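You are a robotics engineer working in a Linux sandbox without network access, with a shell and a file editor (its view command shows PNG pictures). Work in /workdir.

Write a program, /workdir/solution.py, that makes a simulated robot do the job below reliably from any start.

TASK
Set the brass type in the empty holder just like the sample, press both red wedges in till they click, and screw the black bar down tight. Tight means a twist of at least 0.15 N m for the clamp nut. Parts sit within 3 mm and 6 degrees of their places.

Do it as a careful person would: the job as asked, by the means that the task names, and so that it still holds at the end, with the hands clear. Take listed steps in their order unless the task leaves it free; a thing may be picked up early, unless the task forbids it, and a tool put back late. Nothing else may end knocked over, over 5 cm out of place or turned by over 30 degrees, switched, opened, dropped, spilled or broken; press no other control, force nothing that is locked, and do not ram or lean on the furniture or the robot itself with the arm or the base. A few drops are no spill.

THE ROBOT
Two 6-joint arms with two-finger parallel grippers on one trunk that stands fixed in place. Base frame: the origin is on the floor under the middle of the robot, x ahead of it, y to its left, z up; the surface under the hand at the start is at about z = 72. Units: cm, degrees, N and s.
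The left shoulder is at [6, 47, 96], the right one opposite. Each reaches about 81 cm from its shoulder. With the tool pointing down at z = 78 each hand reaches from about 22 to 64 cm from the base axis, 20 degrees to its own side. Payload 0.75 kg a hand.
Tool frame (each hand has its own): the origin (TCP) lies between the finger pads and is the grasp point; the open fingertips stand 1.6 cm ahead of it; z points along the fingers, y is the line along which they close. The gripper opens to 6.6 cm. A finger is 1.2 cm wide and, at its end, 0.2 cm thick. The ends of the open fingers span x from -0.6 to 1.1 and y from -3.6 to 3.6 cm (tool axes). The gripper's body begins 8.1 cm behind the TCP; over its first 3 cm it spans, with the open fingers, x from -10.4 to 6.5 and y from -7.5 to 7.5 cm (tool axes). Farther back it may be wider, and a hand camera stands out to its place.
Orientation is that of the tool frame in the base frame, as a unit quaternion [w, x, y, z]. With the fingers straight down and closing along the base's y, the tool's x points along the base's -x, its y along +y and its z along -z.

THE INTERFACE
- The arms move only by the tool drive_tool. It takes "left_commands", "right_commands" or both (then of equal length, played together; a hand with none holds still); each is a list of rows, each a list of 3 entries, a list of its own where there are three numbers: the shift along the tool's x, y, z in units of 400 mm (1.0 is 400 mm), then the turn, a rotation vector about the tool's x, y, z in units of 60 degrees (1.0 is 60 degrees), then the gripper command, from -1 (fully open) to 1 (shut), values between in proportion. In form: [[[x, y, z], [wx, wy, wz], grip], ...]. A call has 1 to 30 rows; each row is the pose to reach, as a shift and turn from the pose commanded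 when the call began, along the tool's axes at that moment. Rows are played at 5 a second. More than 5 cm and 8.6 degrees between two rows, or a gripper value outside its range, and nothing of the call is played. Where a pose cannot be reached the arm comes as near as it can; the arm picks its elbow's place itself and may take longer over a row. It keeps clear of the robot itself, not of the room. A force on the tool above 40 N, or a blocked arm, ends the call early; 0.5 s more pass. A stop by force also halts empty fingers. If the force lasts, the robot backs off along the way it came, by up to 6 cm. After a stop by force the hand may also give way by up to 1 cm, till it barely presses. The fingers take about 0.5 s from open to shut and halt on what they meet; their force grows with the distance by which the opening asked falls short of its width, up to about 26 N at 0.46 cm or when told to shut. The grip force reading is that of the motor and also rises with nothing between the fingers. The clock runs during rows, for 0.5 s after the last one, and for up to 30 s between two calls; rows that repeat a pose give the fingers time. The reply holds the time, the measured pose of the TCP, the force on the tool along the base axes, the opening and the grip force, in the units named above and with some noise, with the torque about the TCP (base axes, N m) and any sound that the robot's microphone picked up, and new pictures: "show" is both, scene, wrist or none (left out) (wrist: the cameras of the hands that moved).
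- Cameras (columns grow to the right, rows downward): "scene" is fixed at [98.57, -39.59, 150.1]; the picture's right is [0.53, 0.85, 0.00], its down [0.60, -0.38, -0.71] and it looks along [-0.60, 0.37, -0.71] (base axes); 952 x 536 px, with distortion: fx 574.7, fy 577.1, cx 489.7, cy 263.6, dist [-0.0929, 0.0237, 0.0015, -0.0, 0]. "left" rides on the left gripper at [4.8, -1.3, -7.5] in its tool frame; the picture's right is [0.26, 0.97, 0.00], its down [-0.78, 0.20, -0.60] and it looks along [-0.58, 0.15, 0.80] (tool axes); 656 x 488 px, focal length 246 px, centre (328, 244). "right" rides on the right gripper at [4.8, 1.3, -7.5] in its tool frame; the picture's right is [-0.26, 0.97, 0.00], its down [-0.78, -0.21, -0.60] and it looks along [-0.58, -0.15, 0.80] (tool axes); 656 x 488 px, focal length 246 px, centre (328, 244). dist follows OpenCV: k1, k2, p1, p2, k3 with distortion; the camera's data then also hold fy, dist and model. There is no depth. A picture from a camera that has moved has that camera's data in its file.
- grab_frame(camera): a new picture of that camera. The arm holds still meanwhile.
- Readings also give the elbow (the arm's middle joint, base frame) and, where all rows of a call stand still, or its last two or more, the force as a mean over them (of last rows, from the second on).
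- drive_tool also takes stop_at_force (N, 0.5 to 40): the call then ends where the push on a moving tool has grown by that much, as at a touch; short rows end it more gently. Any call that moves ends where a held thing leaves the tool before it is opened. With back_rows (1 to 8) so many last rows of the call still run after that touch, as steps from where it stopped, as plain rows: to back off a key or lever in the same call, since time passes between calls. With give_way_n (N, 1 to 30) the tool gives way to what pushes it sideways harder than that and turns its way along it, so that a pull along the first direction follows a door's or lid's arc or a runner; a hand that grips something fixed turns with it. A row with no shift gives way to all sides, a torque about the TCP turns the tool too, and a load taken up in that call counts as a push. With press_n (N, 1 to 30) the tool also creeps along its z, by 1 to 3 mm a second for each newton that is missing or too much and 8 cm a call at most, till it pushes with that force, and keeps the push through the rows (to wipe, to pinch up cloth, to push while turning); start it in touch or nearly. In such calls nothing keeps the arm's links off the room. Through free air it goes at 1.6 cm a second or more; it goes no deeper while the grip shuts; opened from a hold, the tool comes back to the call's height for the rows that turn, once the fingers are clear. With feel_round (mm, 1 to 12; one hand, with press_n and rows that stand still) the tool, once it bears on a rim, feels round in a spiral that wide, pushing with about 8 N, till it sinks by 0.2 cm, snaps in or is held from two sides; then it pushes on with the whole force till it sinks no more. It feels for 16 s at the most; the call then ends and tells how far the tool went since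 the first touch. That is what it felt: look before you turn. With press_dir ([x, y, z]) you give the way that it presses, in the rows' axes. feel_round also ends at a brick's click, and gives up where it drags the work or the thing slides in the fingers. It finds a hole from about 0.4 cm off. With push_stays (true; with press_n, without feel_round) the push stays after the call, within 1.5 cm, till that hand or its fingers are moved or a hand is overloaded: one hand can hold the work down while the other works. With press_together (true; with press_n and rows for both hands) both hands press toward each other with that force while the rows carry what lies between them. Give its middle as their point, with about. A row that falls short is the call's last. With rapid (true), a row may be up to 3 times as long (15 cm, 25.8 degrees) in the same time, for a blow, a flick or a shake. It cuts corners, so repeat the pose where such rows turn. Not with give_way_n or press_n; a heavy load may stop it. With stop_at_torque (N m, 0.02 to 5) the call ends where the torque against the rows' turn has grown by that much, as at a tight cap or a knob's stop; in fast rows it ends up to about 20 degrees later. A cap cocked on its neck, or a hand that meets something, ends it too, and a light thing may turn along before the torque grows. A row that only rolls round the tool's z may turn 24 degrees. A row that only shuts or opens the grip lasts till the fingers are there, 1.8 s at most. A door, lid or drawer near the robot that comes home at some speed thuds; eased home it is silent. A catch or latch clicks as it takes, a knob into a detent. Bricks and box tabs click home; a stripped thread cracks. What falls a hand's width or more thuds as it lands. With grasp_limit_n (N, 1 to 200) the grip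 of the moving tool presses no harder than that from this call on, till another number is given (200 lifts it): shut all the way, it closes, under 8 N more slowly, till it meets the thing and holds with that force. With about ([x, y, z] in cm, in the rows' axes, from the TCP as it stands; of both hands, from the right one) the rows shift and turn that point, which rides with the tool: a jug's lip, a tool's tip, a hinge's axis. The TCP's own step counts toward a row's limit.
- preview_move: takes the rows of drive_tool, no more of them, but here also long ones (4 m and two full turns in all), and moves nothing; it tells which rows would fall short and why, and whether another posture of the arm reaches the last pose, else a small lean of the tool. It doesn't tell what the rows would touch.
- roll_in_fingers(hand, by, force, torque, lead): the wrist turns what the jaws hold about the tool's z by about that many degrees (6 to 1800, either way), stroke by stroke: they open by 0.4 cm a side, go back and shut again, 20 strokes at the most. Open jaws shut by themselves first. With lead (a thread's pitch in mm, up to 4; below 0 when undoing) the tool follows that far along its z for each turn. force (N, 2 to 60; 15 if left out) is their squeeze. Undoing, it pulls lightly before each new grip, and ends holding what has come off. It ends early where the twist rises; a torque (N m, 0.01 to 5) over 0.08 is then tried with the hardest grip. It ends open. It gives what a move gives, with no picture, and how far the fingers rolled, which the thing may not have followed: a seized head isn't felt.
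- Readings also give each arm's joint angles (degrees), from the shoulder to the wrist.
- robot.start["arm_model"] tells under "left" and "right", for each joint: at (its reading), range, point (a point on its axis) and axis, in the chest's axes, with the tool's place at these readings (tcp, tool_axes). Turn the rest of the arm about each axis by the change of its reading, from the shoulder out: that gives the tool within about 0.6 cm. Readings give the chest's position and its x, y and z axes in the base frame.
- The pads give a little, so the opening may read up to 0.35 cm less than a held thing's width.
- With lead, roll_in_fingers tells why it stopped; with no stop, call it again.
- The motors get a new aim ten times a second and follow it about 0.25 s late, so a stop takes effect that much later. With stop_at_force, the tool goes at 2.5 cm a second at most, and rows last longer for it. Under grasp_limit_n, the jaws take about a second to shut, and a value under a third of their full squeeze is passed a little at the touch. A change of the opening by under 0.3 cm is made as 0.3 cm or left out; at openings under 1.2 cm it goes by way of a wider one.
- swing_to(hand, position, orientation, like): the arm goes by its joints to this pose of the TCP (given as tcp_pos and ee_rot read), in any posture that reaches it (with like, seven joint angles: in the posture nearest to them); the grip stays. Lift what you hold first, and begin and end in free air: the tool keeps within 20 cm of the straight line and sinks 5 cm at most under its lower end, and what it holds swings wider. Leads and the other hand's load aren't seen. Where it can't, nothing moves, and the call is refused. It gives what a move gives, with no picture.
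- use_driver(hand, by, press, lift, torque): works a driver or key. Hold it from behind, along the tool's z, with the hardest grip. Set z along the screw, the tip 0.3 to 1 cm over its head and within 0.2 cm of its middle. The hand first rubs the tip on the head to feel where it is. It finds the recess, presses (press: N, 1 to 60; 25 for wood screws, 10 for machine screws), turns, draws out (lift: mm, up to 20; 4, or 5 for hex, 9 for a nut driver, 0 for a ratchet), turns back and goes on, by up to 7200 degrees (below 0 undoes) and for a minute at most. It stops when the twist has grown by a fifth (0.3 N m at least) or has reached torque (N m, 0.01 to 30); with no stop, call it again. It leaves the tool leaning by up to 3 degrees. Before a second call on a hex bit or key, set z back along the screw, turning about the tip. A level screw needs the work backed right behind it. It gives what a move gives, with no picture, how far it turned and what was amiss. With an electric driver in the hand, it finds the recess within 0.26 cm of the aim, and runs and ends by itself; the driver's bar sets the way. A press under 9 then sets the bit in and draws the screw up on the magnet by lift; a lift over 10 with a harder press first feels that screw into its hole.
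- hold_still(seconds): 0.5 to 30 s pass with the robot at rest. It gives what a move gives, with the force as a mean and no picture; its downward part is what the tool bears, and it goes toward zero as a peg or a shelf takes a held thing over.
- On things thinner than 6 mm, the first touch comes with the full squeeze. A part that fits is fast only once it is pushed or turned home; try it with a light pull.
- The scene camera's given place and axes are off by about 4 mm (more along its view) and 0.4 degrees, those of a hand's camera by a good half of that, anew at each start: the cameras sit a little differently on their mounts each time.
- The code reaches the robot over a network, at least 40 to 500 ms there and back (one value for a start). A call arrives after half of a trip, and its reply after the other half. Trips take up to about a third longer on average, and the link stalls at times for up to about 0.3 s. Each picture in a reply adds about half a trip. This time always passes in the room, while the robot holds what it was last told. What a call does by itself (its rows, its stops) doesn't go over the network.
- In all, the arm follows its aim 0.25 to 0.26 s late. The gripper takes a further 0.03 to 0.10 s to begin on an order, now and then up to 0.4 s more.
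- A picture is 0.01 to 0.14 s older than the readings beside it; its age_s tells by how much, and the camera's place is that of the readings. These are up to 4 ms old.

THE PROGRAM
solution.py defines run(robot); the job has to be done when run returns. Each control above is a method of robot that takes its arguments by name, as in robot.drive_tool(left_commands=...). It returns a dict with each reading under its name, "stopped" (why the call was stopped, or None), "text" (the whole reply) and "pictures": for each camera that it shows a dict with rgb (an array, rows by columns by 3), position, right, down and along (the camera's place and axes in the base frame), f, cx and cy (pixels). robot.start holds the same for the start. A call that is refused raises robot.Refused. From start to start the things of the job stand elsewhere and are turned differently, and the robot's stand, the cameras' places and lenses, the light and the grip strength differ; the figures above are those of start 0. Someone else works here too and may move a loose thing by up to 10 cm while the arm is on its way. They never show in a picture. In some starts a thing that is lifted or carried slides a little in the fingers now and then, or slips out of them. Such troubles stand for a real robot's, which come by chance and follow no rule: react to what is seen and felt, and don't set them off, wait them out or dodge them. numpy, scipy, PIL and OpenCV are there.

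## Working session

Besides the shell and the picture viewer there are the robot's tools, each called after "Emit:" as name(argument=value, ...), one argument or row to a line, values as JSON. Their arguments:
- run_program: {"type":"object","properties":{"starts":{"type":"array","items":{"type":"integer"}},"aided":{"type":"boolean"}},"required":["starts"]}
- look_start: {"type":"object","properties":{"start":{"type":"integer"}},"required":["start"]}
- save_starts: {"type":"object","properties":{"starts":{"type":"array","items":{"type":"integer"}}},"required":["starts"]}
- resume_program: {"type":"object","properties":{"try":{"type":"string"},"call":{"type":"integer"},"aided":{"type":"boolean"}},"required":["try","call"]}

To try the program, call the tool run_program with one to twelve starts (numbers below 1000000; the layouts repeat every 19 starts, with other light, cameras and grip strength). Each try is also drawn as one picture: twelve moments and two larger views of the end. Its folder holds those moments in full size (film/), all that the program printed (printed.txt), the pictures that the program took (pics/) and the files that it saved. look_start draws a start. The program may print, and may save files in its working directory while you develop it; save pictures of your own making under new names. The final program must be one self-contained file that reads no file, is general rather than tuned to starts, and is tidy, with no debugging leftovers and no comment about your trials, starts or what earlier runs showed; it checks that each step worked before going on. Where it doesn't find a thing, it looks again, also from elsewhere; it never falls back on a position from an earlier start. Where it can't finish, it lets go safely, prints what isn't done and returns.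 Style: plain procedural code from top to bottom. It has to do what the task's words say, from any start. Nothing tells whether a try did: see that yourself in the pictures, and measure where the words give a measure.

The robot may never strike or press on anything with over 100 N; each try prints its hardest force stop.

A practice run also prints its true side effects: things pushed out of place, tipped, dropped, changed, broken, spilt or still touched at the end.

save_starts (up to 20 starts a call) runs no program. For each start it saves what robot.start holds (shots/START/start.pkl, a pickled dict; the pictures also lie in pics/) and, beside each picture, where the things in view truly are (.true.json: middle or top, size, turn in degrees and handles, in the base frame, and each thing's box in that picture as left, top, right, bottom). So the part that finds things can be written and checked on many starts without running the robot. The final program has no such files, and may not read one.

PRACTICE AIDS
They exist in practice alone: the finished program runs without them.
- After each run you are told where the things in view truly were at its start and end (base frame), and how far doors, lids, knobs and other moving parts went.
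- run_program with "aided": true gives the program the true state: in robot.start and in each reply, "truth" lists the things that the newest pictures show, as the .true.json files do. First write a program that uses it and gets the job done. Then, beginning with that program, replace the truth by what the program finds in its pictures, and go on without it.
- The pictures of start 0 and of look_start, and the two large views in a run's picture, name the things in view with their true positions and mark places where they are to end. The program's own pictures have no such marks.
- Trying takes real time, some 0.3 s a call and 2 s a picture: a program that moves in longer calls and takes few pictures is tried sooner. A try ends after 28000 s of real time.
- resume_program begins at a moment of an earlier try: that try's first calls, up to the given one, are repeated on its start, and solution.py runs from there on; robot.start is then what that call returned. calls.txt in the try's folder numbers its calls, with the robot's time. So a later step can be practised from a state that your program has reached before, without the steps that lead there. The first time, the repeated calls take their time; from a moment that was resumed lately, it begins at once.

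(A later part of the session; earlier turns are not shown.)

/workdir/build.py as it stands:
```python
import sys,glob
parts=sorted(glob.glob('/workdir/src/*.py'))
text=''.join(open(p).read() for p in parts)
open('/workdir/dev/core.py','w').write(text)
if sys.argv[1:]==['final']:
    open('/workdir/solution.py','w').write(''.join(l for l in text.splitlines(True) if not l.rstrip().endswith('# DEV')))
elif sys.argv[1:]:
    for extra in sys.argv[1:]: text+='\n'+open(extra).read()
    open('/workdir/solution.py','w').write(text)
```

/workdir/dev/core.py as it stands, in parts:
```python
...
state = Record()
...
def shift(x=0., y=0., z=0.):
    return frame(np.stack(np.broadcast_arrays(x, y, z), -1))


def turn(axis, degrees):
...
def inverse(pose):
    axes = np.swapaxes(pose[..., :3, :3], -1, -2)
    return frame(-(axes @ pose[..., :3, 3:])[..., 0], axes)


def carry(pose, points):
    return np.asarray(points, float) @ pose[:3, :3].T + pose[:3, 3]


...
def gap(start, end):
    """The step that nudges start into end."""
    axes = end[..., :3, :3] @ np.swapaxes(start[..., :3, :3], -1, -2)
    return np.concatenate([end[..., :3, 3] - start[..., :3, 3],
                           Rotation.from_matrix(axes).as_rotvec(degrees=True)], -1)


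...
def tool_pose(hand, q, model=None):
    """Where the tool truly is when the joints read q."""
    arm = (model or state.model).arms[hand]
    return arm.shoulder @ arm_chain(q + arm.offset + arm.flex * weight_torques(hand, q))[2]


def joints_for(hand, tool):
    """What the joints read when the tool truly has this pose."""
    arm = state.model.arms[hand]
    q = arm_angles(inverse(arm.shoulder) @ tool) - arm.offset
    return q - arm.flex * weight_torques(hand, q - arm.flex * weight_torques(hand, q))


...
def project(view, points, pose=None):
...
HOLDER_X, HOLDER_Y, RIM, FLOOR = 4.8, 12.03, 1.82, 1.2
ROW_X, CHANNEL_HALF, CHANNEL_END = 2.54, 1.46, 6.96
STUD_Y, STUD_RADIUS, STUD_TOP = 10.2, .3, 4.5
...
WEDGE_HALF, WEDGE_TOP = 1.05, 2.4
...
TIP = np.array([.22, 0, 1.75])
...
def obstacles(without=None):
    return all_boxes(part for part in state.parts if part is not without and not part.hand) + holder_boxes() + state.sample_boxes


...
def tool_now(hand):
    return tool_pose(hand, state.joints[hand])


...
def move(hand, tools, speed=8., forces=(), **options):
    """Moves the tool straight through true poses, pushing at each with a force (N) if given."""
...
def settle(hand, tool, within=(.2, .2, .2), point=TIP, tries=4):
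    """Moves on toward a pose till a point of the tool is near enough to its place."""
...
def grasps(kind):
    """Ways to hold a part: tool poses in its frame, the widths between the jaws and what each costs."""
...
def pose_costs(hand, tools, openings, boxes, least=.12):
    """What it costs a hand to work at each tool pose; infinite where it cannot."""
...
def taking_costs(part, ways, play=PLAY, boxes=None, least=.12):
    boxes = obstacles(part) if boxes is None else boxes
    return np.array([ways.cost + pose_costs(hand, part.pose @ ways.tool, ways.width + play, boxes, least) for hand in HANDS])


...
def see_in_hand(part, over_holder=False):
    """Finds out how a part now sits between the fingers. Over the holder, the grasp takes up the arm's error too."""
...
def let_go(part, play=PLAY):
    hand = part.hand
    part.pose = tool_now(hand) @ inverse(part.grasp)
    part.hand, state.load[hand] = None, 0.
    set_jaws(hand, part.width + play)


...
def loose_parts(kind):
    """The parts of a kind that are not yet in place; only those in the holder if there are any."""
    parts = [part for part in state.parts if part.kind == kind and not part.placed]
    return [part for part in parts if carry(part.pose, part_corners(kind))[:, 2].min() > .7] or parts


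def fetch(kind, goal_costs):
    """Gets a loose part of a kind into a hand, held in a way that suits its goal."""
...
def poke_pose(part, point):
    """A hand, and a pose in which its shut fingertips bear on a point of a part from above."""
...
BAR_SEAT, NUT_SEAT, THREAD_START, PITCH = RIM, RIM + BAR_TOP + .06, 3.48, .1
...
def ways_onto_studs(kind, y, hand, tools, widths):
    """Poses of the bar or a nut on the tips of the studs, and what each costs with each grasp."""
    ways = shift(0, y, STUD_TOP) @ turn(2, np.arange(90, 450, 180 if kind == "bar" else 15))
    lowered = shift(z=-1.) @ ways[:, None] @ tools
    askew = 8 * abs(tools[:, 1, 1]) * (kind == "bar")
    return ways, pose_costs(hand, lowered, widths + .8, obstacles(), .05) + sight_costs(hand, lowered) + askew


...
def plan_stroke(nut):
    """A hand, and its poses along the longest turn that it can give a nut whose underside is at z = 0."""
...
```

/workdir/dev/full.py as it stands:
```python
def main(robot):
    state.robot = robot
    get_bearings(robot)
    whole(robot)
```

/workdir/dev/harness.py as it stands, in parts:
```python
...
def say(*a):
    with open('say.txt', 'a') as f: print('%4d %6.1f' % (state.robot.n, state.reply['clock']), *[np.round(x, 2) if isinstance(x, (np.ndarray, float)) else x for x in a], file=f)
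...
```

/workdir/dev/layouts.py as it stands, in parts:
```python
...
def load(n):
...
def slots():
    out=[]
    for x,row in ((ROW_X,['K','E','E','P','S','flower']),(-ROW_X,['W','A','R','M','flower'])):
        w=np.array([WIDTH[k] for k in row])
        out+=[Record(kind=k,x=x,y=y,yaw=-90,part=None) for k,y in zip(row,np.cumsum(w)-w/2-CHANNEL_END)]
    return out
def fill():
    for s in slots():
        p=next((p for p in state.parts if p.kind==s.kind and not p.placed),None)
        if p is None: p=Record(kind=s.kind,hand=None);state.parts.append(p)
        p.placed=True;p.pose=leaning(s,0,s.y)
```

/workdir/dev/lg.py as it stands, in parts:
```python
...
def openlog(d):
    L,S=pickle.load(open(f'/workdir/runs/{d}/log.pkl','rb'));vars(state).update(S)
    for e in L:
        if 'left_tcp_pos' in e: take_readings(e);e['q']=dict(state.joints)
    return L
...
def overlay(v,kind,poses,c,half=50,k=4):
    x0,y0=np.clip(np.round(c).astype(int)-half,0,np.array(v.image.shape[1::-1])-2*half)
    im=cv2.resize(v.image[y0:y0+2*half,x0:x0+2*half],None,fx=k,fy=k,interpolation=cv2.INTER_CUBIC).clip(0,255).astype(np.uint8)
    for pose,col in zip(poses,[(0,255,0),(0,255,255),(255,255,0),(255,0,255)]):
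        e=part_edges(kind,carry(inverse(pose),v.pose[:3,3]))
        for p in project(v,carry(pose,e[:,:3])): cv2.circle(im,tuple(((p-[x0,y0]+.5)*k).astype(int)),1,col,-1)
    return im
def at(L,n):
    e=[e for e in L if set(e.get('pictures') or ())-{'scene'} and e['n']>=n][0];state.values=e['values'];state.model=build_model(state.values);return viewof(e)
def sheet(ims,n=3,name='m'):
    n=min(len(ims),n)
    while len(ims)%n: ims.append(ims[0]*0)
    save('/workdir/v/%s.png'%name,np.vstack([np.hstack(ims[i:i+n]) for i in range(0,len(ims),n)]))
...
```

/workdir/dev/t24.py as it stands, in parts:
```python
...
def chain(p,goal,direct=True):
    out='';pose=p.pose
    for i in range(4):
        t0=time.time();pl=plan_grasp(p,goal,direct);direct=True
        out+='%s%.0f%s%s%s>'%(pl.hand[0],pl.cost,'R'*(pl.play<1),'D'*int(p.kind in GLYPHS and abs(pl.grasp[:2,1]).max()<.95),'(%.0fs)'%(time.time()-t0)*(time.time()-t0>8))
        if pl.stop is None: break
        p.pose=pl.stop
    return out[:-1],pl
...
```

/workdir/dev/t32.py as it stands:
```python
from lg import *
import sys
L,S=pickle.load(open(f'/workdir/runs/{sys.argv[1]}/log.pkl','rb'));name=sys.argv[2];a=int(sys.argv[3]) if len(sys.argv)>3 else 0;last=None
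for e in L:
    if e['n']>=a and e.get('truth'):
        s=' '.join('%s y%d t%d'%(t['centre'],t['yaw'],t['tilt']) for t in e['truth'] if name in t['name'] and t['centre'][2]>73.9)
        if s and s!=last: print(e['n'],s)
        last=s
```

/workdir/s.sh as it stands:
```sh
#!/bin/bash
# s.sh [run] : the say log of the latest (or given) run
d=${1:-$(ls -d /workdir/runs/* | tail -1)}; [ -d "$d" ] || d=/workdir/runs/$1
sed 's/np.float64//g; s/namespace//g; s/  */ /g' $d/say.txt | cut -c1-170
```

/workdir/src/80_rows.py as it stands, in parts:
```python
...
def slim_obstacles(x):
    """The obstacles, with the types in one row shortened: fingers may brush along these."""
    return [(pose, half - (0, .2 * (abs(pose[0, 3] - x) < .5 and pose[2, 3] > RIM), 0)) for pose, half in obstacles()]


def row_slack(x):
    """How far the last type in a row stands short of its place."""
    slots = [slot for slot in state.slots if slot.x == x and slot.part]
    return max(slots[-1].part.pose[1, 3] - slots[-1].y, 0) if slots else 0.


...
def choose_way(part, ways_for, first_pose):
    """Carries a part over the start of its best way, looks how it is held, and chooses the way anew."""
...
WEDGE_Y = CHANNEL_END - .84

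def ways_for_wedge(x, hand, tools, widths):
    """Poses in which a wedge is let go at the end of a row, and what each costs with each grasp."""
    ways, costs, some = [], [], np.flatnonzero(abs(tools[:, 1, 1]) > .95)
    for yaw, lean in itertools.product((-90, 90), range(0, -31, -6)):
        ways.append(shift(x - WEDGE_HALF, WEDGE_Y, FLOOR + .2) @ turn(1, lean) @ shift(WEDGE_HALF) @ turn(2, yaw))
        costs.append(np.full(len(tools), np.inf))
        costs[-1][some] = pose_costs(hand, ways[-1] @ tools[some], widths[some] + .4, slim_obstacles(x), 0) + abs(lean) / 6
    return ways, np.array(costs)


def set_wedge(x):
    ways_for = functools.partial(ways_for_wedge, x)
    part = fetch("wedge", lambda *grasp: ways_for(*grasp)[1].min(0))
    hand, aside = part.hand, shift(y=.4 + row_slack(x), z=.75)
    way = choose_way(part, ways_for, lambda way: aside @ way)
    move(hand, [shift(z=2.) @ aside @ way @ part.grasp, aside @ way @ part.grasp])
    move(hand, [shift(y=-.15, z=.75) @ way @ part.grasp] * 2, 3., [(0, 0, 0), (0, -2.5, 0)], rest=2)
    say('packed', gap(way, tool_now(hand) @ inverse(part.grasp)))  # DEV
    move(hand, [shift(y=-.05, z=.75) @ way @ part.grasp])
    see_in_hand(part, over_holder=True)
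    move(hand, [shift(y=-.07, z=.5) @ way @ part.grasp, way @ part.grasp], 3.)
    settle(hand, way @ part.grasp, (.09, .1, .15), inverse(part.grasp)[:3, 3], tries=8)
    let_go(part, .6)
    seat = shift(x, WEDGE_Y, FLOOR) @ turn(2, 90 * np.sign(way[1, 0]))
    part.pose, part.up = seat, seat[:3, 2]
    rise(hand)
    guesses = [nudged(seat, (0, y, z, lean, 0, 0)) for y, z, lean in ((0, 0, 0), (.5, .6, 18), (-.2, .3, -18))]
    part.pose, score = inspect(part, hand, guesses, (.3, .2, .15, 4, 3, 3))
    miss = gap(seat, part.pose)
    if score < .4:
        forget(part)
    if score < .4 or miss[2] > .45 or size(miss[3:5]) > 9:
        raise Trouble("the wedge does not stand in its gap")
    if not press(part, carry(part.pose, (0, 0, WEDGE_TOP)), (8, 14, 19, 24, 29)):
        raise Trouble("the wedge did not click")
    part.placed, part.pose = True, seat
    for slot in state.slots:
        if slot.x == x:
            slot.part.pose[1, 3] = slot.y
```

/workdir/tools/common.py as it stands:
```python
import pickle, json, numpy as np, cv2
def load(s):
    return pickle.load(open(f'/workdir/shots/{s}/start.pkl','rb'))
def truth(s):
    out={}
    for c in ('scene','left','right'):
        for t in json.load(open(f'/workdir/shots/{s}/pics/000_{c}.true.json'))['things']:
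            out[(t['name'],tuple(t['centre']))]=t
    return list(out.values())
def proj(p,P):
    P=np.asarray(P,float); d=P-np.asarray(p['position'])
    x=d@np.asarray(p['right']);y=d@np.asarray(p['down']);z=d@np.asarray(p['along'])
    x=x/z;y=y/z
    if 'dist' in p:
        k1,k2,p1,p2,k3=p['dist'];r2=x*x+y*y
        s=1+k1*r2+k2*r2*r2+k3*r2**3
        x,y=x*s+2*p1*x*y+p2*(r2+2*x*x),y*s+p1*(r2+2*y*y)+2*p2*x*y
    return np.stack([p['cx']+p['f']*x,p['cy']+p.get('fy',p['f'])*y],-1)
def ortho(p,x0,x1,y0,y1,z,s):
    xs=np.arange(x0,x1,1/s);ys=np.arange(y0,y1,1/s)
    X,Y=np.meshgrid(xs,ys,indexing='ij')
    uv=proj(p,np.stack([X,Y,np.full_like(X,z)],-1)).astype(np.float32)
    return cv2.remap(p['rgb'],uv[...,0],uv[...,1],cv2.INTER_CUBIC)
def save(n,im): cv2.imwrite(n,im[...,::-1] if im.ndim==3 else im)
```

```bash
cd /workdir && python - <<'E'
t=open('src/80_rows.py').read()
a=t.index('def ways_for_wedge'); b=t.index('    seat = shift(x, WEDGE_Y, FLOOR)')
t=t[:a]+'''def ways_for_wedge(x, hand, tools, widths):
    """Poses in which a wedge is let go at the end of a row, and what each costs with each grasp.

    Held along the row, it has to slant back over the channel's end, to leave room for a finger.
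    """
    ways, costs, across = [], [], abs(tools[:, 1, 1]) > .95
    for yaw, lean, slant in itertools.product((-90, 90), range(0, -31, -6), (0, 12, 18, 24)):
        end = shift(x - WEDGE_HALF, CHANNEL_END - .05, RIM + .2) @ turn(0, -slant) @ shift(0, WEDGE_Y + .05 - CHANNEL_END, FLOOR - RIM)
        ways.append(end @ turn(1, lean) @ shift(WEDGE_HALF) @ turn(2, yaw))
        some = np.flatnonzero(across == (slant == 0))
        costs.append(np.full(len(tools), np.inf))
        costs[-1][some] = abs(lean) / 6 + slant / 4 + pose_costs(
            hand, ways[-1] @ tools[some], widths[some] + .4, obstacles() if slant else slim_obstacles(x), 0)
    return ways, np.array(costs)


def set_wedge(x):
    ways_for = functools.partial(ways_for_wedge, x)
    part = fetch("wedge", lambda *grasp: ways_for(*grasp)[1].min(0))
    hand, aside = part.hand, shift(y=.4 + row_slack(x), z=.75)
    way = choose_way(part, ways_for, lambda way: aside @ way)
    move(hand, [shift(z=2.) @ aside @ way @ part.grasp, aside @ way @ part.grasp])
    if abs(way[1, 2]) < .1:
        move(hand, [shift(y=-.15, z=.75) @ way @ part.grasp] * 2, 3., [(0, 0, 0), (0, -2.5, 0)], rest=2)
        say('packed', gap(way, tool_now(hand) @ inverse(part.grasp)))  # DEV
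    move(hand, [shift(y=-.05, z=.75) @ way @ part.grasp])
    see_in_hand(part, over_holder=True)
    move(hand, [shift(y=-.07, z=.5) @ way @ part.grasp, way @ part.grasp], 3.)
    settle(hand, way @ part.grasp, (.09, .1, .15), inverse(part.grasp)[:3, 3], tries=8)
    let_go(part, .6)
'''+t[b:]
open('src/80_rows.py','w').write(t)
E
python build.py; cat > dev/t36.py <<'E'
from t24 import *
for n in map(int,sys.argv[1:]):
    load(n);line='%2d'%n;state.slots=slots();fill()
    for x in (ROW_X,-ROW_X):
        p=min((p for p in state.parts if p.kind=='wedge' and not p.placed),key=lambda p:taking_costs(p,grasps('wedge')).min())
        c,pl=chain(p,lambda h,t,w:ways_for_wedge(x,h,t,w)[1].min(0));line+=' W:'+c;p.hand=pl.hand
        ways,costs=ways_for_wedge(x,pl.hand,pl.grasp[None],np.array([pl.width]));w=ways[costs.argmin()];p.hand=None
        line+='[w%.1f lean%d slant%d q%.0f]'%(pl.width,np.degrees(np.arcsin(w[0,2])),np.degrees(np.arcsin(w[1,2])),joints_for(pl.hand,w@pl.grasp)[1])
        p.placed=True;p.pose=shift(x,WEDGE_Y,FLOOR)@turn(2,90);t0=time.time()
        h,t=poke_pose(p,carry(p.pose,(0,0,WEDGE_TOP)))
        line+='{%s t%d q%.1f %.0fs}'%(h[0],np.degrees(np.arccos(-t[2,2])),joints_for(h,t)[1],time.time()-t0) if h else '{X}'
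    p=loose_parts('bar')[0];c,pl=chain(p,lambda h,t,w:ways_onto_studs('bar',0,h,t,w)[1].min(0));line+=' B:'+c+'[%.1f]'%abs(pl.grasp[1,1]);p.placed=True;p.pose=shift(z=BAR_SEAT)@turn(2,90)
    for y in (-STUD_Y,STUD_Y):
        p=min(loose_parts('nut'),key=lambda p:taking_costs(p,grasps('nut')).min())
        c,pl=chain(p,lambda h,t,w:ways_onto_studs('nut',y,h,t,w)[1].min(0));line+=' N:'+c;p.placed=True;p.pose=shift(0,y,3.48)
        h,st=plan_stroke(p);line+='{%s %d}'%(h[0],7.5*(len(st)-1))
    print(line,flush=True)
E
cd dev; (python t36.py 9 3 13 0 > /tmp/a.txt 2>&1 & python t36.py 14 16 18 1 > /tmp/b.txt 2>&1; wait); cat /tmp/a.txt /tmp/b.txt
```

```text
 9 W:l13>l10[w2.1 lean-29 slant0 q65]{l t52 q64.3 0s} W:l9>l5[w2.1 lean-12 slant0 q64]{l t37 q59.9 0s} B:r2[0.0] N:r1{r 135} N:r8>l2{l 67}
 3 W:l11>l8[w2.1 lean-24 slant0 q64]{l t45 q61.5 0s} W:l8>l4[w2.1 lean-6 slant0 q64]{l t29 q59.9 0s} B:r1[0.0] N:r1{r 135} N:r5{l 67}
13 W:l13>l9[w2.1 lean-24 slant0 q65]{l t52 q61.7 0s} W:l9>l4[w2.1 lean-6 slant0 q65]{l t37 q58.9 0s} B:r2[0.0] N:r1{r 135} N:r6>l2{l 60}
 0 W:l6[w2.1 lean0 slant0 q62]{l t22 q58.0 0s} W:r18R>r4[w2.1 lean0 slant0 q66]{l t15 q54.9 0s} B:r1[0.0] N:r1{r 157} N:r5{l 150}
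14 W:l10>l6[w2.1 lean-12 slant0 q66]{l t37 q59.1 0s} W:l7>l3[w2.1 lean0 slant0 q63]{l t22 q58.4 0s} B:r6[0.5] N:r1{r 97} N:l1{l 105}
16 W:l7[w2.1 lean-18 slant0 q62]{l t37 q59.6 0s} W:r6>l3[w2.1 lean0 slant0 q63]{l t22 q58.8 0s} B:r6[0.5] N:r1{r 105} N:r6>l2{l 105}
18 W:r13>l8[w2.1 lean-29 slant0 q65]{l t52 q63.7 0s} W:l7[w2.1 lean-12 slant0 q64]{l t37 q60.2 0s} B:r1[0.0] N:r1{r 135} N:r6>l2{l 67}
 1 W:l3[w2.1 lean0 slant0 q54]{l t22 q53.0 0s} W:r4[w2.1 lean0 slant0 q57]{l t15 q50.5 0s} B:r1[0.0] N:r1{r 157} N:l1{l 157}
```

```bash
cd /workdir && python build.py dev/harness.py dev/full.py
```

```text
(no output)
```

Emit:
run_program(
  starts=[0,6,9,14],
  aided=true,
)

```text
start 0: the program ran to its end; ended at 889 s after 490 calls; force stops 0; side effects: none; picture: runs/031_start0/film.png
truly, at the start (base frame, cm): letter k type middle [48.8, 33.0, 73.6], turned 175.0 degrees; letter e type middle [43.9, 7.5, 73.6], turned -46.0 degrees; letter e type middle [57.2, 16.9, 73.6], turned -118.0 degrees; letter p type middle [40.0, 40.9, 73.6], turned -3.0 degrees; letter s type middle [50.9, 22.5, 73.6], turned -107.0 degrees; flower type middle [59.9, 33.1, 73.6], turned -96.0 degrees; letter w type middle [38.1, 25.3, 73.6], turned -77.0 degrees; letter a type middle [37.9, 35.3, 73.6], turned -175.0 degrees; letter r type middle [39.3, -3.6, 73.6], turned -93.0 degrees; letter m type middle [43.2, 33.4, 73.6], turned 43.0 degrees; flower type middle [45.6, -8.7, 73.6], turned -139.0 degrees; clamp bar middle [43.8, -34.2, 73.2], turned -87.0 degrees; red wedge middle [59.2, -3.5, 72.8], turned 127.0 degrees; clamp nut middle [48.4, -14.9, 72.7], turned 118.0 degrees; red wedge middle [38.9, 6.7, 72.8], turned -28.0 degrees; clamp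 nut middle [38.0, -29.5, 72.7], turned -86.0 degrees
truly, at the end (base frame, cm): letter k type middle [55.0, -6.9, 74.8], turned -90.0 degrees; letter e type middle [55.1, -5.0, 74.8], turned -90.0 degrees; letter e type middle [55.1, -3.2, 74.9], turned -90.0 degrees; letter p type middle [55.1, -1.3, 74.9], turned -90.0 degrees; letter s type middle [55.0, 0.6, 74.8], turned -90.0 degrees; flower type middle [55.0, 2.9, 74.9], turned -90.0 degrees; letter w type middle [50.0, -6.6, 74.9], turned -90.0 degrees; letter a type middle [49.9, -4.1, 74.9], turned -90.0 degrees; letter r type middle [50.0, -1.9, 74.9], turned -90.0 degrees; letter m type middle [50.0, 0.4, 74.9], turned -90.0 degrees; flower type middle [50.0, 2.9, 74.8], turned -90.0 degrees; clamp bar middle [43.8, -34.2, 73.2], turned -87.0 degrees; red wedge middle [49.9, 5.1, 74.4], turned -90.0 degrees; clamp nut middle [48.4, -14.9, 72.7], turned 118.0 degrees; red wedge middle [55.0, 5.1, 74.4], turned 91.0 degrees; clamp nut middle [38.0, -29.5, 72.7], turned -86.0 degrees
FAILED 14 pressing a wedge in the wedge did not click
clock 889.4

start 6: the program ran to its end; ended at 2383 s after 1031 calls; force stops 0; side effects: none; picture: runs/031_start6/film.png
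truly, at the start (base frame, cm): letter k type middle [43.7, 17.5, 73.6], turned 1.0 degrees; letter e type middle [53.4, 20.6, 73.6], turned 123.0 degrees; letter e type middle [33.4, 40.1, 73.6], turned -4.0 degrees; letter p type middle [55.1, 43.2, 73.6], turned -161.0 degrees; letter s type middle [32.6, 17.2, 73.6], turned -97.0 degrees; flower type middle [45.7, 27.3, 73.6], turned 174.0 degrees; letter w type middle [36.2, 27.6, 73.6], turned -47.0 degrees; letter a type middle [42.1, 22.2, 73.6], turned -163.0 degrees; letter r type middle [52.0, 27.9, 73.6], turned 50.0 degrees; letter m type middle [45.8, 41.5, 73.6], turned -166.0 degrees; flower type middle [47.9, 36.1, 73.6], turned 159.0 degrees; clamp bar middle [34.9, -2.2, 73.2], turned -94.0 degrees; red wedge middle [32.9, 34.1, 72.8], turned 120.0 degrees; clamp nut middle [54.0, -6.1, 72.7], turned -12.0 degrees; red wedge middle [54.2, 14.1, 72.8], turned -115.0 degrees; clamp nut middle [41.6, -11.3, 72.7], turned 58.0 degrees
truly, at the end (base frame, cm): letter k type middle [50.0, -1.9, 74.8], turned -90.0 degrees; letter e type middle [50.0, 1.8, 74.8], turned -90.0 degrees; letter e type middle [50.0, 0.0, 74.8], turned -90.0 degrees; letter p type middle [50.1, 3.7, 74.9], turned -90.0 degrees; letter s type middle [50.1, 5.7, 74.9], turned -91.0 degrees; flower type middle [50.1, 7.9, 74.8], turned -91.0 degrees; letter w type middle [45.0, -1.6, 74.8], turned -90.0 degrees; letter a type middle [44.9, 0.9, 74.8], turned -90.0 degrees; letter r type middle [45.0, 3.2, 74.9], turned -90.0 degrees; letter m type middle [45.0, 5.5, 74.9], turned -90.0 degrees; flower type middle [45.0, 7.9, 74.8], turned -90.0 degrees; clamp bar middle [47.5, 4.1, 75.1], turned -90.0 degrees; red wedge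 middle [50.0, 10.1, 74.4], turned 91.0 degrees; clamp nut middle [54.0, -6.1, 72.7], turned -12.0 degrees; red wedge middle [45.0, 10.1, 74.4], turned -91.0 degrees; clamp nut middle [47.5, -6.2, 76.1], turned -91.0 degrees
FAILED 16 screwing a nut down not to be found: nut
clock 2383.1

start 9: the program ran to its end; ended at 1018 s after 374 calls; force stops 0; side effects: none; picture: runs/031_start9/film.png
truly, at the start (base frame, cm): letter k type middle [53.8, 27.9, 73.6], turned 17.0 degrees; letter e type middle [58.9, 27.9, 73.6], turned 177.0 degrees; letter e type middle [46.2, 6.9, 73.6], turned -73.0 degrees; letter p type middle [50.3, 34.9, 73.6], turned -93.0 degrees; letter s type middle [48.1, 27.8, 73.6], turned -148.0 degrees; flower type middle [61.0, 33.2, 73.6], turned 101.0 degrees; letter w type middle [56.0, 9.8, 73.6], turned -31.0 degrees; letter a type middle [60.6, 22.8, 73.6], turned 87.0 degrees; letter r type middle [50.0, -8.7, 73.6], turned -177.0 degrees; letter m type middle [50.8, 2.6, 73.6], turned -172.0 degrees; flower type middle [64.1, 27.3, 73.6], turned -83.0 degrees; clamp bar middle [50.4, -34.8, 73.2], turned -84.0 degrees; red wedge middle [47.2, 17.6, 72.8], turned 161.0 degrees; clamp nut middle [45.2, 2.2, 72.7], turned -143.0 degrees; red wedge middle [55.3, 21.8, 72.8], turned -32.0 degrees; clamp nut middle [55.6, -19.5, 72.7], turned -153.0 degrees
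truly, at the end (base frame, cm): letter k type middle [60.0, -11.9, 74.9], turned -90.0 degrees; letter e type middle [55.5, -7.1, 74.6], turned -180.0 degrees; letter e type middle [44.5, -14.3, 73.7], turned 144.0 degrees; letter p type middle [50.3, 34.9, 73.6], turned -93.0 degrees; letter s type middle [48.1, 27.8, 73.6], turned -148.0 degrees; flower type middle [61.0, 33.2, 73.6], turned 101.0 degrees; letter w type middle [56.0, 9.8, 73.6], turned -31.0 degrees; letter a type middle [60.6, 22.8, 73.6], turned 87.0 degrees; letter r type middle [50.0, -8.7, 73.6], turned -177.0 degrees; letter m type middle [50.8, 2.6, 73.6], turned -172.0 degrees; flower type middle [64.1, 27.3, 73.6], turned -83.0 degrees; clamp bar middle [50.4, -34.8, 73.2], turned -84.0 degrees; red wedge middle [47.2, 17.6, 72.8], turned 161.0 degrees; clamp nut middle [45.2, 2.2, 72.7], turned -143.0 degrees; red wedge middle [55.3, 21.8, 72.8], turned -32.0 degrees; clamp nut middle [55.6, -19.5, 72.7], turned -153.0 degrees
FAILED 3 setting the E the E is not in the hand as it should be
clock 1017.7

start 14: the program ran to its end; ended at 928 s after 358 calls; force stops 0; side effects: none; picture: runs/031_start14/film.png
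truly, at the start (base frame, cm): letter k type middle [45.7, 27.9, 73.6], turned 86.0 degrees; letter e type middle [51.0, -9.4, 73.6], turned -147.0 degrees; letter e type middle [43.3, 1.6, 73.6], turned -151.0 degrees; letter p type middle [45.1, 39.8, 73.6], turned -83.0 degrees; letter s type middle [57.8, 13.6, 73.6], turned -16.0 degrees; flower type middle [53.5, 40.7, 73.6], turned 21.0 degrees; letter w type middle [49.2, 12.4, 73.6], turned 176.0 degrees; letter a type middle [64.4, 33.8, 73.6], turned 109.0 degrees; letter r type middle [53.2, 31.4, 73.6], turned -69.0 degrees; letter m type middle [60.1, 28.7, 73.6], turned -92.0 degrees; flower type middle [51.6, 17.8, 73.6], turned -144.0 degrees; clamp bar middle [46.0, -27.5, 73.2], turned -102.0 degrees; red wedge middle [63.2, 15.5, 72.8], turned -123.0 degrees; clamp nut middle [45.8, 18.7, 72.7], turned 22.0 degrees; red wedge middle [48.8, 7.7, 72.8], turned 86.0 degrees; clamp nut middle [53.3, -26.2, 72.7], turned 144.0 degrees
truly, at the end (base frame, cm): letter k type middle [60.0, -6.9, 74.8], turned -90.0 degrees; letter e type middle [60.0, -4.9, 74.8], turned -90.0 degrees; letter e type middle [60.1, -3.1, 74.9], turned -90.0 degrees; letter p type middle [60.0, -0.3, 74.9], turned -92.0 degrees; letter s type middle [57.8, 13.6, 73.6], turned -16.0 degrees; flower type middle [53.5, 40.7, 73.6], turned 21.0 degrees; letter w type middle [49.2, 12.4, 73.6], turned 176.0 degrees; letter a type middle [64.4, 33.8, 73.6], turned 109.0 degrees; letter r type middle [53.2, 31.4, 73.6], turned -69.0 degrees; letter m type middle [60.1, 28.7, 73.6], turned -92.0 degrees; flower type middle [51.6, 17.8, 73.6], turned -144.0 degrees; clamp bar middle [46.0, -27.5, 73.2], turned -102.0 degrees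; red wedge middle [63.2, 15.5, 72.8], turned -123.0 degrees; clamp nut middle [45.8, 18.7, 72.7], turned 22.0 degrees; red wedge middle [48.8, 7.7, 72.8], turned 86.0 degrees; clamp nut middle [53.3, -26.2, 72.7], turned 144.0 degrees
FAILED 5 setting the P stopped in row 3 (left hand): the held thing left the tool; the commanded pose is now the measured one
clock 928.3
```

```bash
cd /workdir && cat > f.sh <<'E'
#!/bin/bash
# f.sh run from-pattern [lines] [filter-out] : trimmed say log
./s.sh $1 | sed -n "/$2/,\$p" | grep -v "holder\|cpu\|checkpoint\|${4:-zzz}" | sed 's/\[ /[/g; s/ \]/]/g; s/\b0\././g; s/^ //' | head -${3:-40} | cut -c1-140
E
chmod +x f.sh; ./f.sh 031_start0 "STEP 13" 300 "way\|plan\|in hand\|finger\|press 0\|press 8\|press 19\|press 24"  | head -52; cd dev;  python t32.py 031_start0 wedge 290 | sed 's/\[55.0, 5.1, 74.4\] y91 t.//' | head -12
```

```text
261 498.5 STEP 13 pressing a wedge in
265 511.4 settled 0 [.06 -.05 .03]
271 524.7 packed [.23 -.17 1.06 -.14 -.25 .16]
282 538.5 settled 7 [.29 -.16 1.28]
286 543.5 inspected wedge [.03 -.03 -.07 .59 -.14 1.4] .88 .25
290 552.4 settled 0 [.05 .04 .2]
293 557.9 press 14 [-.23 -.01 -.03] 56.16 [-1. .21 14.15]
295 561.7 STEP 14 pressing a wedge in
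300 576.3 settled 1 [.04 -.19 -.09]
306 588.9 packed [-.04 .5 1.13 .66 -.78 .33]
317 602.7 settled 7 [-.03 .85 1.07]
321 608.8 inspected wedge [-.06 .36 .38 20.7 -.89 -1.12] .83 .32
321 608.8 TROUBLE the wedge does not stand in its gap
327 623.5 settled 0 [.13 .01 .18]
333 633.5 packed [-.02 -.22 .94 .07 -.08 -.08]
344 647.4 settled 7 [-.14 .09 -.19]
348 652.2 inspected wedge [-.21 .22 .23 -2.8 -1.65 2.01] .76 .21
352 660.4 settled 0 [.02 .12 .12]
355 665.9 press 14 [.03 .13 .02] 53.74 [-.52 1.93 16.3]
358 671.7 press 29 [-.62 1.17 -2.15] 55.08 [6.13 -2.63 14.08]
359 673.5 TROUBLE the wedge did not click
366 688.9 settled 1 [-.04 -.05 .14]
372 698.3 packed [.03 -.17 .94 .1 -.07 .02]
375 702.2 settled 0 [. .02 .15]
379 707.0 inspected wedge [.04 .63 .62 27.75 -.41 -.07] .93 .13
379 707.0 TROUBLE the wedge does not stand in its gap
384 714.0 settled 0 [-.01 .06 .06]
390 724.5 packed [.13 -.02 .72 .37 .24 .15]
401 738.3 settled 7 [.2 .19 .17]
405 743.3 inspected wedge [.19 .01 -.1 6.97 -1.48 .67] .9 .14
409 752.0 settled 0 [.05 -.01 .16]
412 757.4 press 14 [-.01 .12 -.12] 54.16 [.32 -.39 13.49]
415 764.1 press 29 [-.02 .16 -.14] 53.92 [2.9 -1.79 25.62]
416 765.7 TROUBLE the wedge did not click
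421 775.1 settled 0 [.02 .03 -.11]
427 784.9 packed [-.07 -.07 .81 .22 .07 -.15]
430 788.7 settled 0 [.06 -.06 .11]
434 793.8 inspected wedge [-.06 -.1 .04 1.58 .15 .07] .97 .13
438 802.5 settled 0 [-.11 .04 -.09]
441 807.8 press 14 [-.06 .09 -.29] 53.54 [3.14 -1.94 12.95]
444 814.5 press 29 [-.12 .13 -.27] 53.54 [2.61 -1.53 21.6]
445 816.1 TROUBLE the wedge did not click
454 830.4 settled 3 [-.01 -. -.07]
460 840.2 packed [-.05 -.16 .9 .37 .19 .02]
471 853.9 settled 7 [. .13 -.05]
475 858.8 inspected wedge [-.02 -.15 .02 2.15 -. .58] 1.0 .05
479 867.4 settled 0 [.08 .06 .25]
482 872.6 press 14 [-.05 .14 -.25] 57.0 [.08 .33 12.45]
485 879.3 press 29 [-.04 .17 -.26] 56.91 [1.98 -1.43 21.77]
486 880.9 TROUBLE the wedge did not click
290 [55.0, 5.1, 74.5] y91 t0
292 [54.9, 5.1, 74.5] y92 t6
294 [55.0, 5.1, 74.4] y92 t1
295 
302 [39.4, -9.2, 78.7] y-43 t90 
303 [49.8, 5.6, 79.3] y-90 t174 
305 [49.9, 5.6, 75.9] y-90 t174 
306 [49.8, 5.6, 75.9] y-90 t173 
307 [49.7, 5.6, 76.0] y-90 t173 
309 [49.8, 5.6, 76.0] y-90 t172 
310 [49.8, 5.6, 76.0] y-90 t173 
311 [49.7, 5.6, 76.0] y-89 t173 
```

```bash
cd /workdir && ./f.sh 031_start6 "STEP 13" 90 "way\|press 0\|press 8\|settled\|finger"
```

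```text
505 1102.5 STEP 13 pressing a wedge in
508 1112.0 plan wedge left 4.06 [-15.15 31.11 .8 90.31 -52.78 90.34] tilt 52.49 w 2.1 False
516 1134.5 in hand wedge .54 2.0 [-.05 .01 .01 -.04 -.1 .04]
518 1138.5 packed [-.03 -.21 .83 .08 -.15 -.13]
520 1140.6 in hand wedge .84 2.0 [-.03 .02 .04 -.06 -.07 -.01]
525 1147.5 inspected wedge [-.09 -.26 .49 -7.68 2.76 -1.24] .82 .2
525 1147.5 TROUBLE the wedge does not stand in its gap
527 1150.4 plan wedge left 2.39 [2.45 5.86 1.69 -3.85 8.18 88.59] tilt 15.44 w 2.1 False
536 1163.8 in hand wedge .6 2.0 [-.12 .04 .19 .01 .06 -.06]
538 1167.8 packed [.02 -.12 1.14 .11 .05 .17]
540 1169.8 in hand wedge .5 2.0 [-.26 . .36 .09 -.11 -.12]
553 1186.6 inspected wedge [.13 .46 .63 16.2 -.82 1.1] .97 .07
553 1186.6 TROUBLE the wedge does not stand in its gap
555 1189.5 plan wedge left 2.92 [2.67 6.58 1.83 12.1 -13.4 90.44] tilt 6.38 w 2.1 False
565 1208.1 in hand wedge .47 2.02 [-.26 .02 .34 .01 -.01 -.]
567 1212.1 packed [-.19 -.46 1.09 .01 -.01 -.29]
569 1214.2 in hand wedge .51 2.0 [.3 -.06 -.29 .03 -.13 -.07]
582 1231.3 inspected wedge [.06 -.22 -.17 .6 -.72 2.01] .99 .1
591 1247.9 press 14 [-.05 .16 -.06] 50.45 snap [3.91 -2.42 11.14]
592 1249.3 STEP 14 pressing a wedge in
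592 1249.3 plan wedge left 11.73 [6.18 8.99 .79 -50.21 79.54 50.11] tilt 7.53 w 2.4 [-11.85 10.15 .8 -35.18 84.92 35.18]
600 1263.4 in hand wedge .86 2.3 [.04 .1 .09 -.06 -.19 .05]
603 1269.0 plan wedge left 2.53 [-11.81 10.08 .8 -35.18 84.92 35.18] tilt 52.5 w 2.1 False
611 1288.4 in hand wedge .77 2.0 [-.05 -.01 -.01 .07 -.03 .01]
613 1292.3 packed [-.11 -.21 .83 .22 .03 -.]
615 1294.4 in hand wedge .74 2.0 [.06 -.05 -.14 -.02 -.1 -.03]
620 1301.3 inspected wedge [.01 -.28 .05 -7.27 -1.12 .45] .92 .11
627 1315.2 press 14 [-.13 .28 -.25] 49.29 [.82 .48 11.82]
628 1317.0 press 19 [-.09 .31 -.28] 49.28 [.07 .47 16.91]
629 1319.0 press 24 [-.09 .25 -.29] 49.32 [1.48 -.66 21.15]
630 1321.1 press 29 [-.09 .34 -.28] 48.96 [3.39 -1.16 22.15]
631 1322.7 TROUBLE the wedge did not click
633 1325.4 plan wedge left 2.22 [-2.53 5.84 1.25 -4.83 -6.58 -89.41] tilt 1.11 w 2.1 False
640 1342.7 in hand wedge .51 2.02 [.03 .05 .07 -.01 .02 -.1]
642 1346.7 packed [-.16 . .82 .25 .29 .13]
644 1348.8 in hand wedge .56 2.02 [-.18 .01 .23 -.22 -.07 -.04]
657 1365.7 inspected wedge [.35 -.13 .01 2.6 -.45 -1.31] .96 .06
665 1380.8 press 14 [-.03 .25 -.19] 50.15 [.35 .73 13.39]
666 1382.6 press 19 [-.23 .28 -.26] 50.23 snap [.46 .18 15.59]
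667 1384.1 STEP 15 laying the bar on
667 1384.1 plan bar left .74 [-12.56 -6.19 -. .03 .01 86.15] tilt 22.48 w 1.6 False
675 1400.7 in hand bar .51 1.53 [.04 .01 -.01 -.09 .82 -.15]
677 1403.4 in hand bar .57 1.53 [-.06 .02 -.02 -.02 3.11 -.07]
677 1403.4 holes [-.19 .38 .29] [-.26 .38 .42]
685 1413.7 in hand bar .54 1.53 [.02 .09 .05 -1.3 -.61 -.34]
685 1413.7 holes [-.04 .02 -.5] [-.11 .02 -.03]
694 1425.2 in hand bar .31 1.54 [.11 -.02 -.08 -.31 .83 -.67]
694 1425.2 holes [-.09 -.2 -.81] [-.17 -.2 -.85]
702 1435.6 inspected bar [.04 .06 -.04 .29 .36 -.02] .95 .16
702 1435.6 ends [.04 -10.14 1.73] [.05 10.26 1.83]
702 1435.6 STEP 16 screwing a nut down
702 1435.6 plan nut right 1.08 [-5.92 -15.36 . .01 -.01 -.] tilt 15.0 w 2.16 False
711 1462.1 in hand nut .34 2.04 [-.07 -.03 -.22 -.11 -14.67 -.04]
713 1465.3 in hand nut .55 2.04 [-.15 -.09 .33 -.02 .38 -.03]
713 1465.3 holes [-.01 .37 .8]
719 1473.2 in hand nut .48 2.04 [.11 .01 -.04 -.13 13.64 -.06]
719 1473.2 holes [.22 -.05 -.04]
723 1478.8 in hand nut .49 2.04 [-.04 -.01 .14 -.1 -.62 -.01]
723 1478.8 holes [-.07 -.04 -.62]
727 1484.4 stroke right 22 .0
730 1489.3 inspected nut [.14 -.04 .18 .09 .67 -.] .68 .47
730 1489.3 TROUBLE the nut is not on its stud
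732 1492.1 missing nut
734 1494.8 missing nut
736 1499.5 missing nut
738 1504.2 missing nut
740 1508.2 missing nut
742 1512.0 missing nut
744 1516.1 missing nut
747 1528.4 missing nut
749 1533.5 missing nut
751 1538.6 missing nut
753 1543.8 missing nut
756 1553.9 missing nut
758 1559.2 missing nut
761 1567.9 missing nut
763 1574.7 missing nut
765 1580.2 missing nut
767 1585.6 missing nut
770 1595.1 missing nut
772 1599.9 missing nut
775 1609.9 missing nut
777 1619.2 missing nut
780 1631.8 missing nut
783 1640.0 missing nut
785 1646.0 missing nut
787 1652.4 TROUBLE not to be found: nut
789 1656.3 missing nut
791 1661.0 missing nut
794 1674.1 missing nut
```

```bash
cd /workdir/dev;  python t32.py 031_start6 wedge 515 | sed 's/\[50.0, 10.1, 74.4\] y91 t.//' | tr '\n' ';' | cut -c1-2600; echo; cat > t37.py <<'E'
from lg import *
core.say=lambda *a:None
L=openlog('031_start6');ims=[]
for n in (516,520,536,540,565,569,711,713,719,723):
    v=at(L,n);ims.append(overlay(v,'wedge',[],project(v,carry(tool_pose(v.hand,v.joints),TIP)),50,3))
v=at(L,730);ims.append(overlay(v,'nut',[],project(v,np.array([0,-10.2,4.8])),50,3))
v=at(L,525);ims.append(overlay(v,'nut',[],project(v,np.array([2.54,6.1,3])),50,3))
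sheet(ims,4)
E
python t37.py
```

```text
515 [50.1, 10.7, 79.4] y89 t1;517 [49.9, 10.5, 75.6] y89 t1;518 [50.0, 9.9, 75.6] y89 t0;519 [49.8, 10.0, 75.5] y89 t1;520 [49.8, 10.1, 75.5] y89 t1;521 [50.1, 10.1, 74.9] y89 t1;522 [50.0, 10.1, 74.5] y90 t0;533 [50.1, 10.1, 74.5] y90 t2;534 [49.9, 10.2, 78.7] y89 t3;535 [49.9, 10.9, 79.0] y90 t8;537 [49.9, 10.8, 75.2] y90 t8;538 [50.1, 10.2, 75.7] y90 t8;539 [50.0, 10.5, 75.0] y90 t8;541 [50.2, 10.2, 75.0] y90 t8;545 [50.1, 10.3, 75.0] y90 t8;546 [50.2, 10.2, 75.0] y90 t8;550 [50.2, 10.2, 75.0] y91 t12;551 [50.1, 10.2, 75.0] y90 t12;562 [50.0, 10.2, 75.0] y91 t13;563 [49.8, 10.4, 79.1] y90 t13;564 [50.0, 10.5, 78.9] y88 t3;565 [50.0, 10.5, 79.0] y89 t3;566 [50.0, 11.0, 75.7] y89 t4;567 [49.8, 10.0, 76.0] y88 t4;568 [50.1, 10.7, 75.6] y89 t4;570 [49.9, 10.1, 74.8] y89 t3;571 [50.1, 10.0, 74.9] y89 t4;572 [50.0, 10.2, 74.6] y89 t4;573 [50.0, 10.1, 74.7] y89 t3;576 [50.0, 10.2, 74.6] y88 t3;577 [50.0, 10.1, 74.7] y89 t4;579 [50.0, 10.1, 74.5] y91 t0;580 [50.0, 10.1, 74.5] y92 t0;590 [50.0, 10.1, 74.5] y92 t2;591 [50.0, 10.1, 74.4] y92 t1;592 ;598  [54.1, 14.4, 78.4] y-53 t90;599  [36.5, 15.1, 78.6] y-94 t89;601 ;608  [36.4, 15.1, 78.8] y24 t90;609  [44.9, 10.9, 79.2] y90 t1;612  [44.9, 10.8, 75.5] y90 t1;613  [44.8, 9.9, 75.6] y90 t1;614  [44.9, 10.1, 75.6] y90 t1;616  [44.9, 10.1, 74.6] y90 t1;617  [44.9, 10.1, 74.5] y90 t0;626  [44.9, 10.2, 74.5] y90 t6;627  [44.9, 10.2, 74.5] y90 t8;628  [45.0, 10.2, 74.5] y90 t8;629  [45.0, 10.2, 74.5] y90 t7;630  [44.9, 10.2, 74.5] y90 t9;631  [45.0, 10.1, 74.5] y89 t0;637  [45.0, 10.1, 74.5] y90 t1;638  [44.9, 10.1, 79.0] y90 t1;639  [45.0, 10.6, 79.3] y-91 t7;641  [45.0, 10.6, 75.5] y-90 t7;642  [44.9, 10.0, 75.6] y-90 t7;643  [45.0, 10.0, 75.6] y-90 t7;645  [44.9, 10.2, 74.8] y-91 t7;646  [45.1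, 10.0, 75.0] y-91 t7;647  [45.1, 10.0, 75.0] y-90 t7;648  [45.0, 10.0, 75.0] y-90 t7;649  [45.0, 10.1, 74.8] y-91 t7;650  [45.0, 10.0, 74.9] y-90 t7;651  [45.0, 10.0, 74.9] y-91 t7;652  [45.1, 10.0, 75.0] y-91 t7;653  [45.1, 10.0, 75.0] y-90 t7;654  [45.2, 9.9, 74.5] y-91 t8;664  [45.1, 10.1, 74.5] y-91 t6;666  [45.0, 10.1, 74.4] y-91 t0;
```

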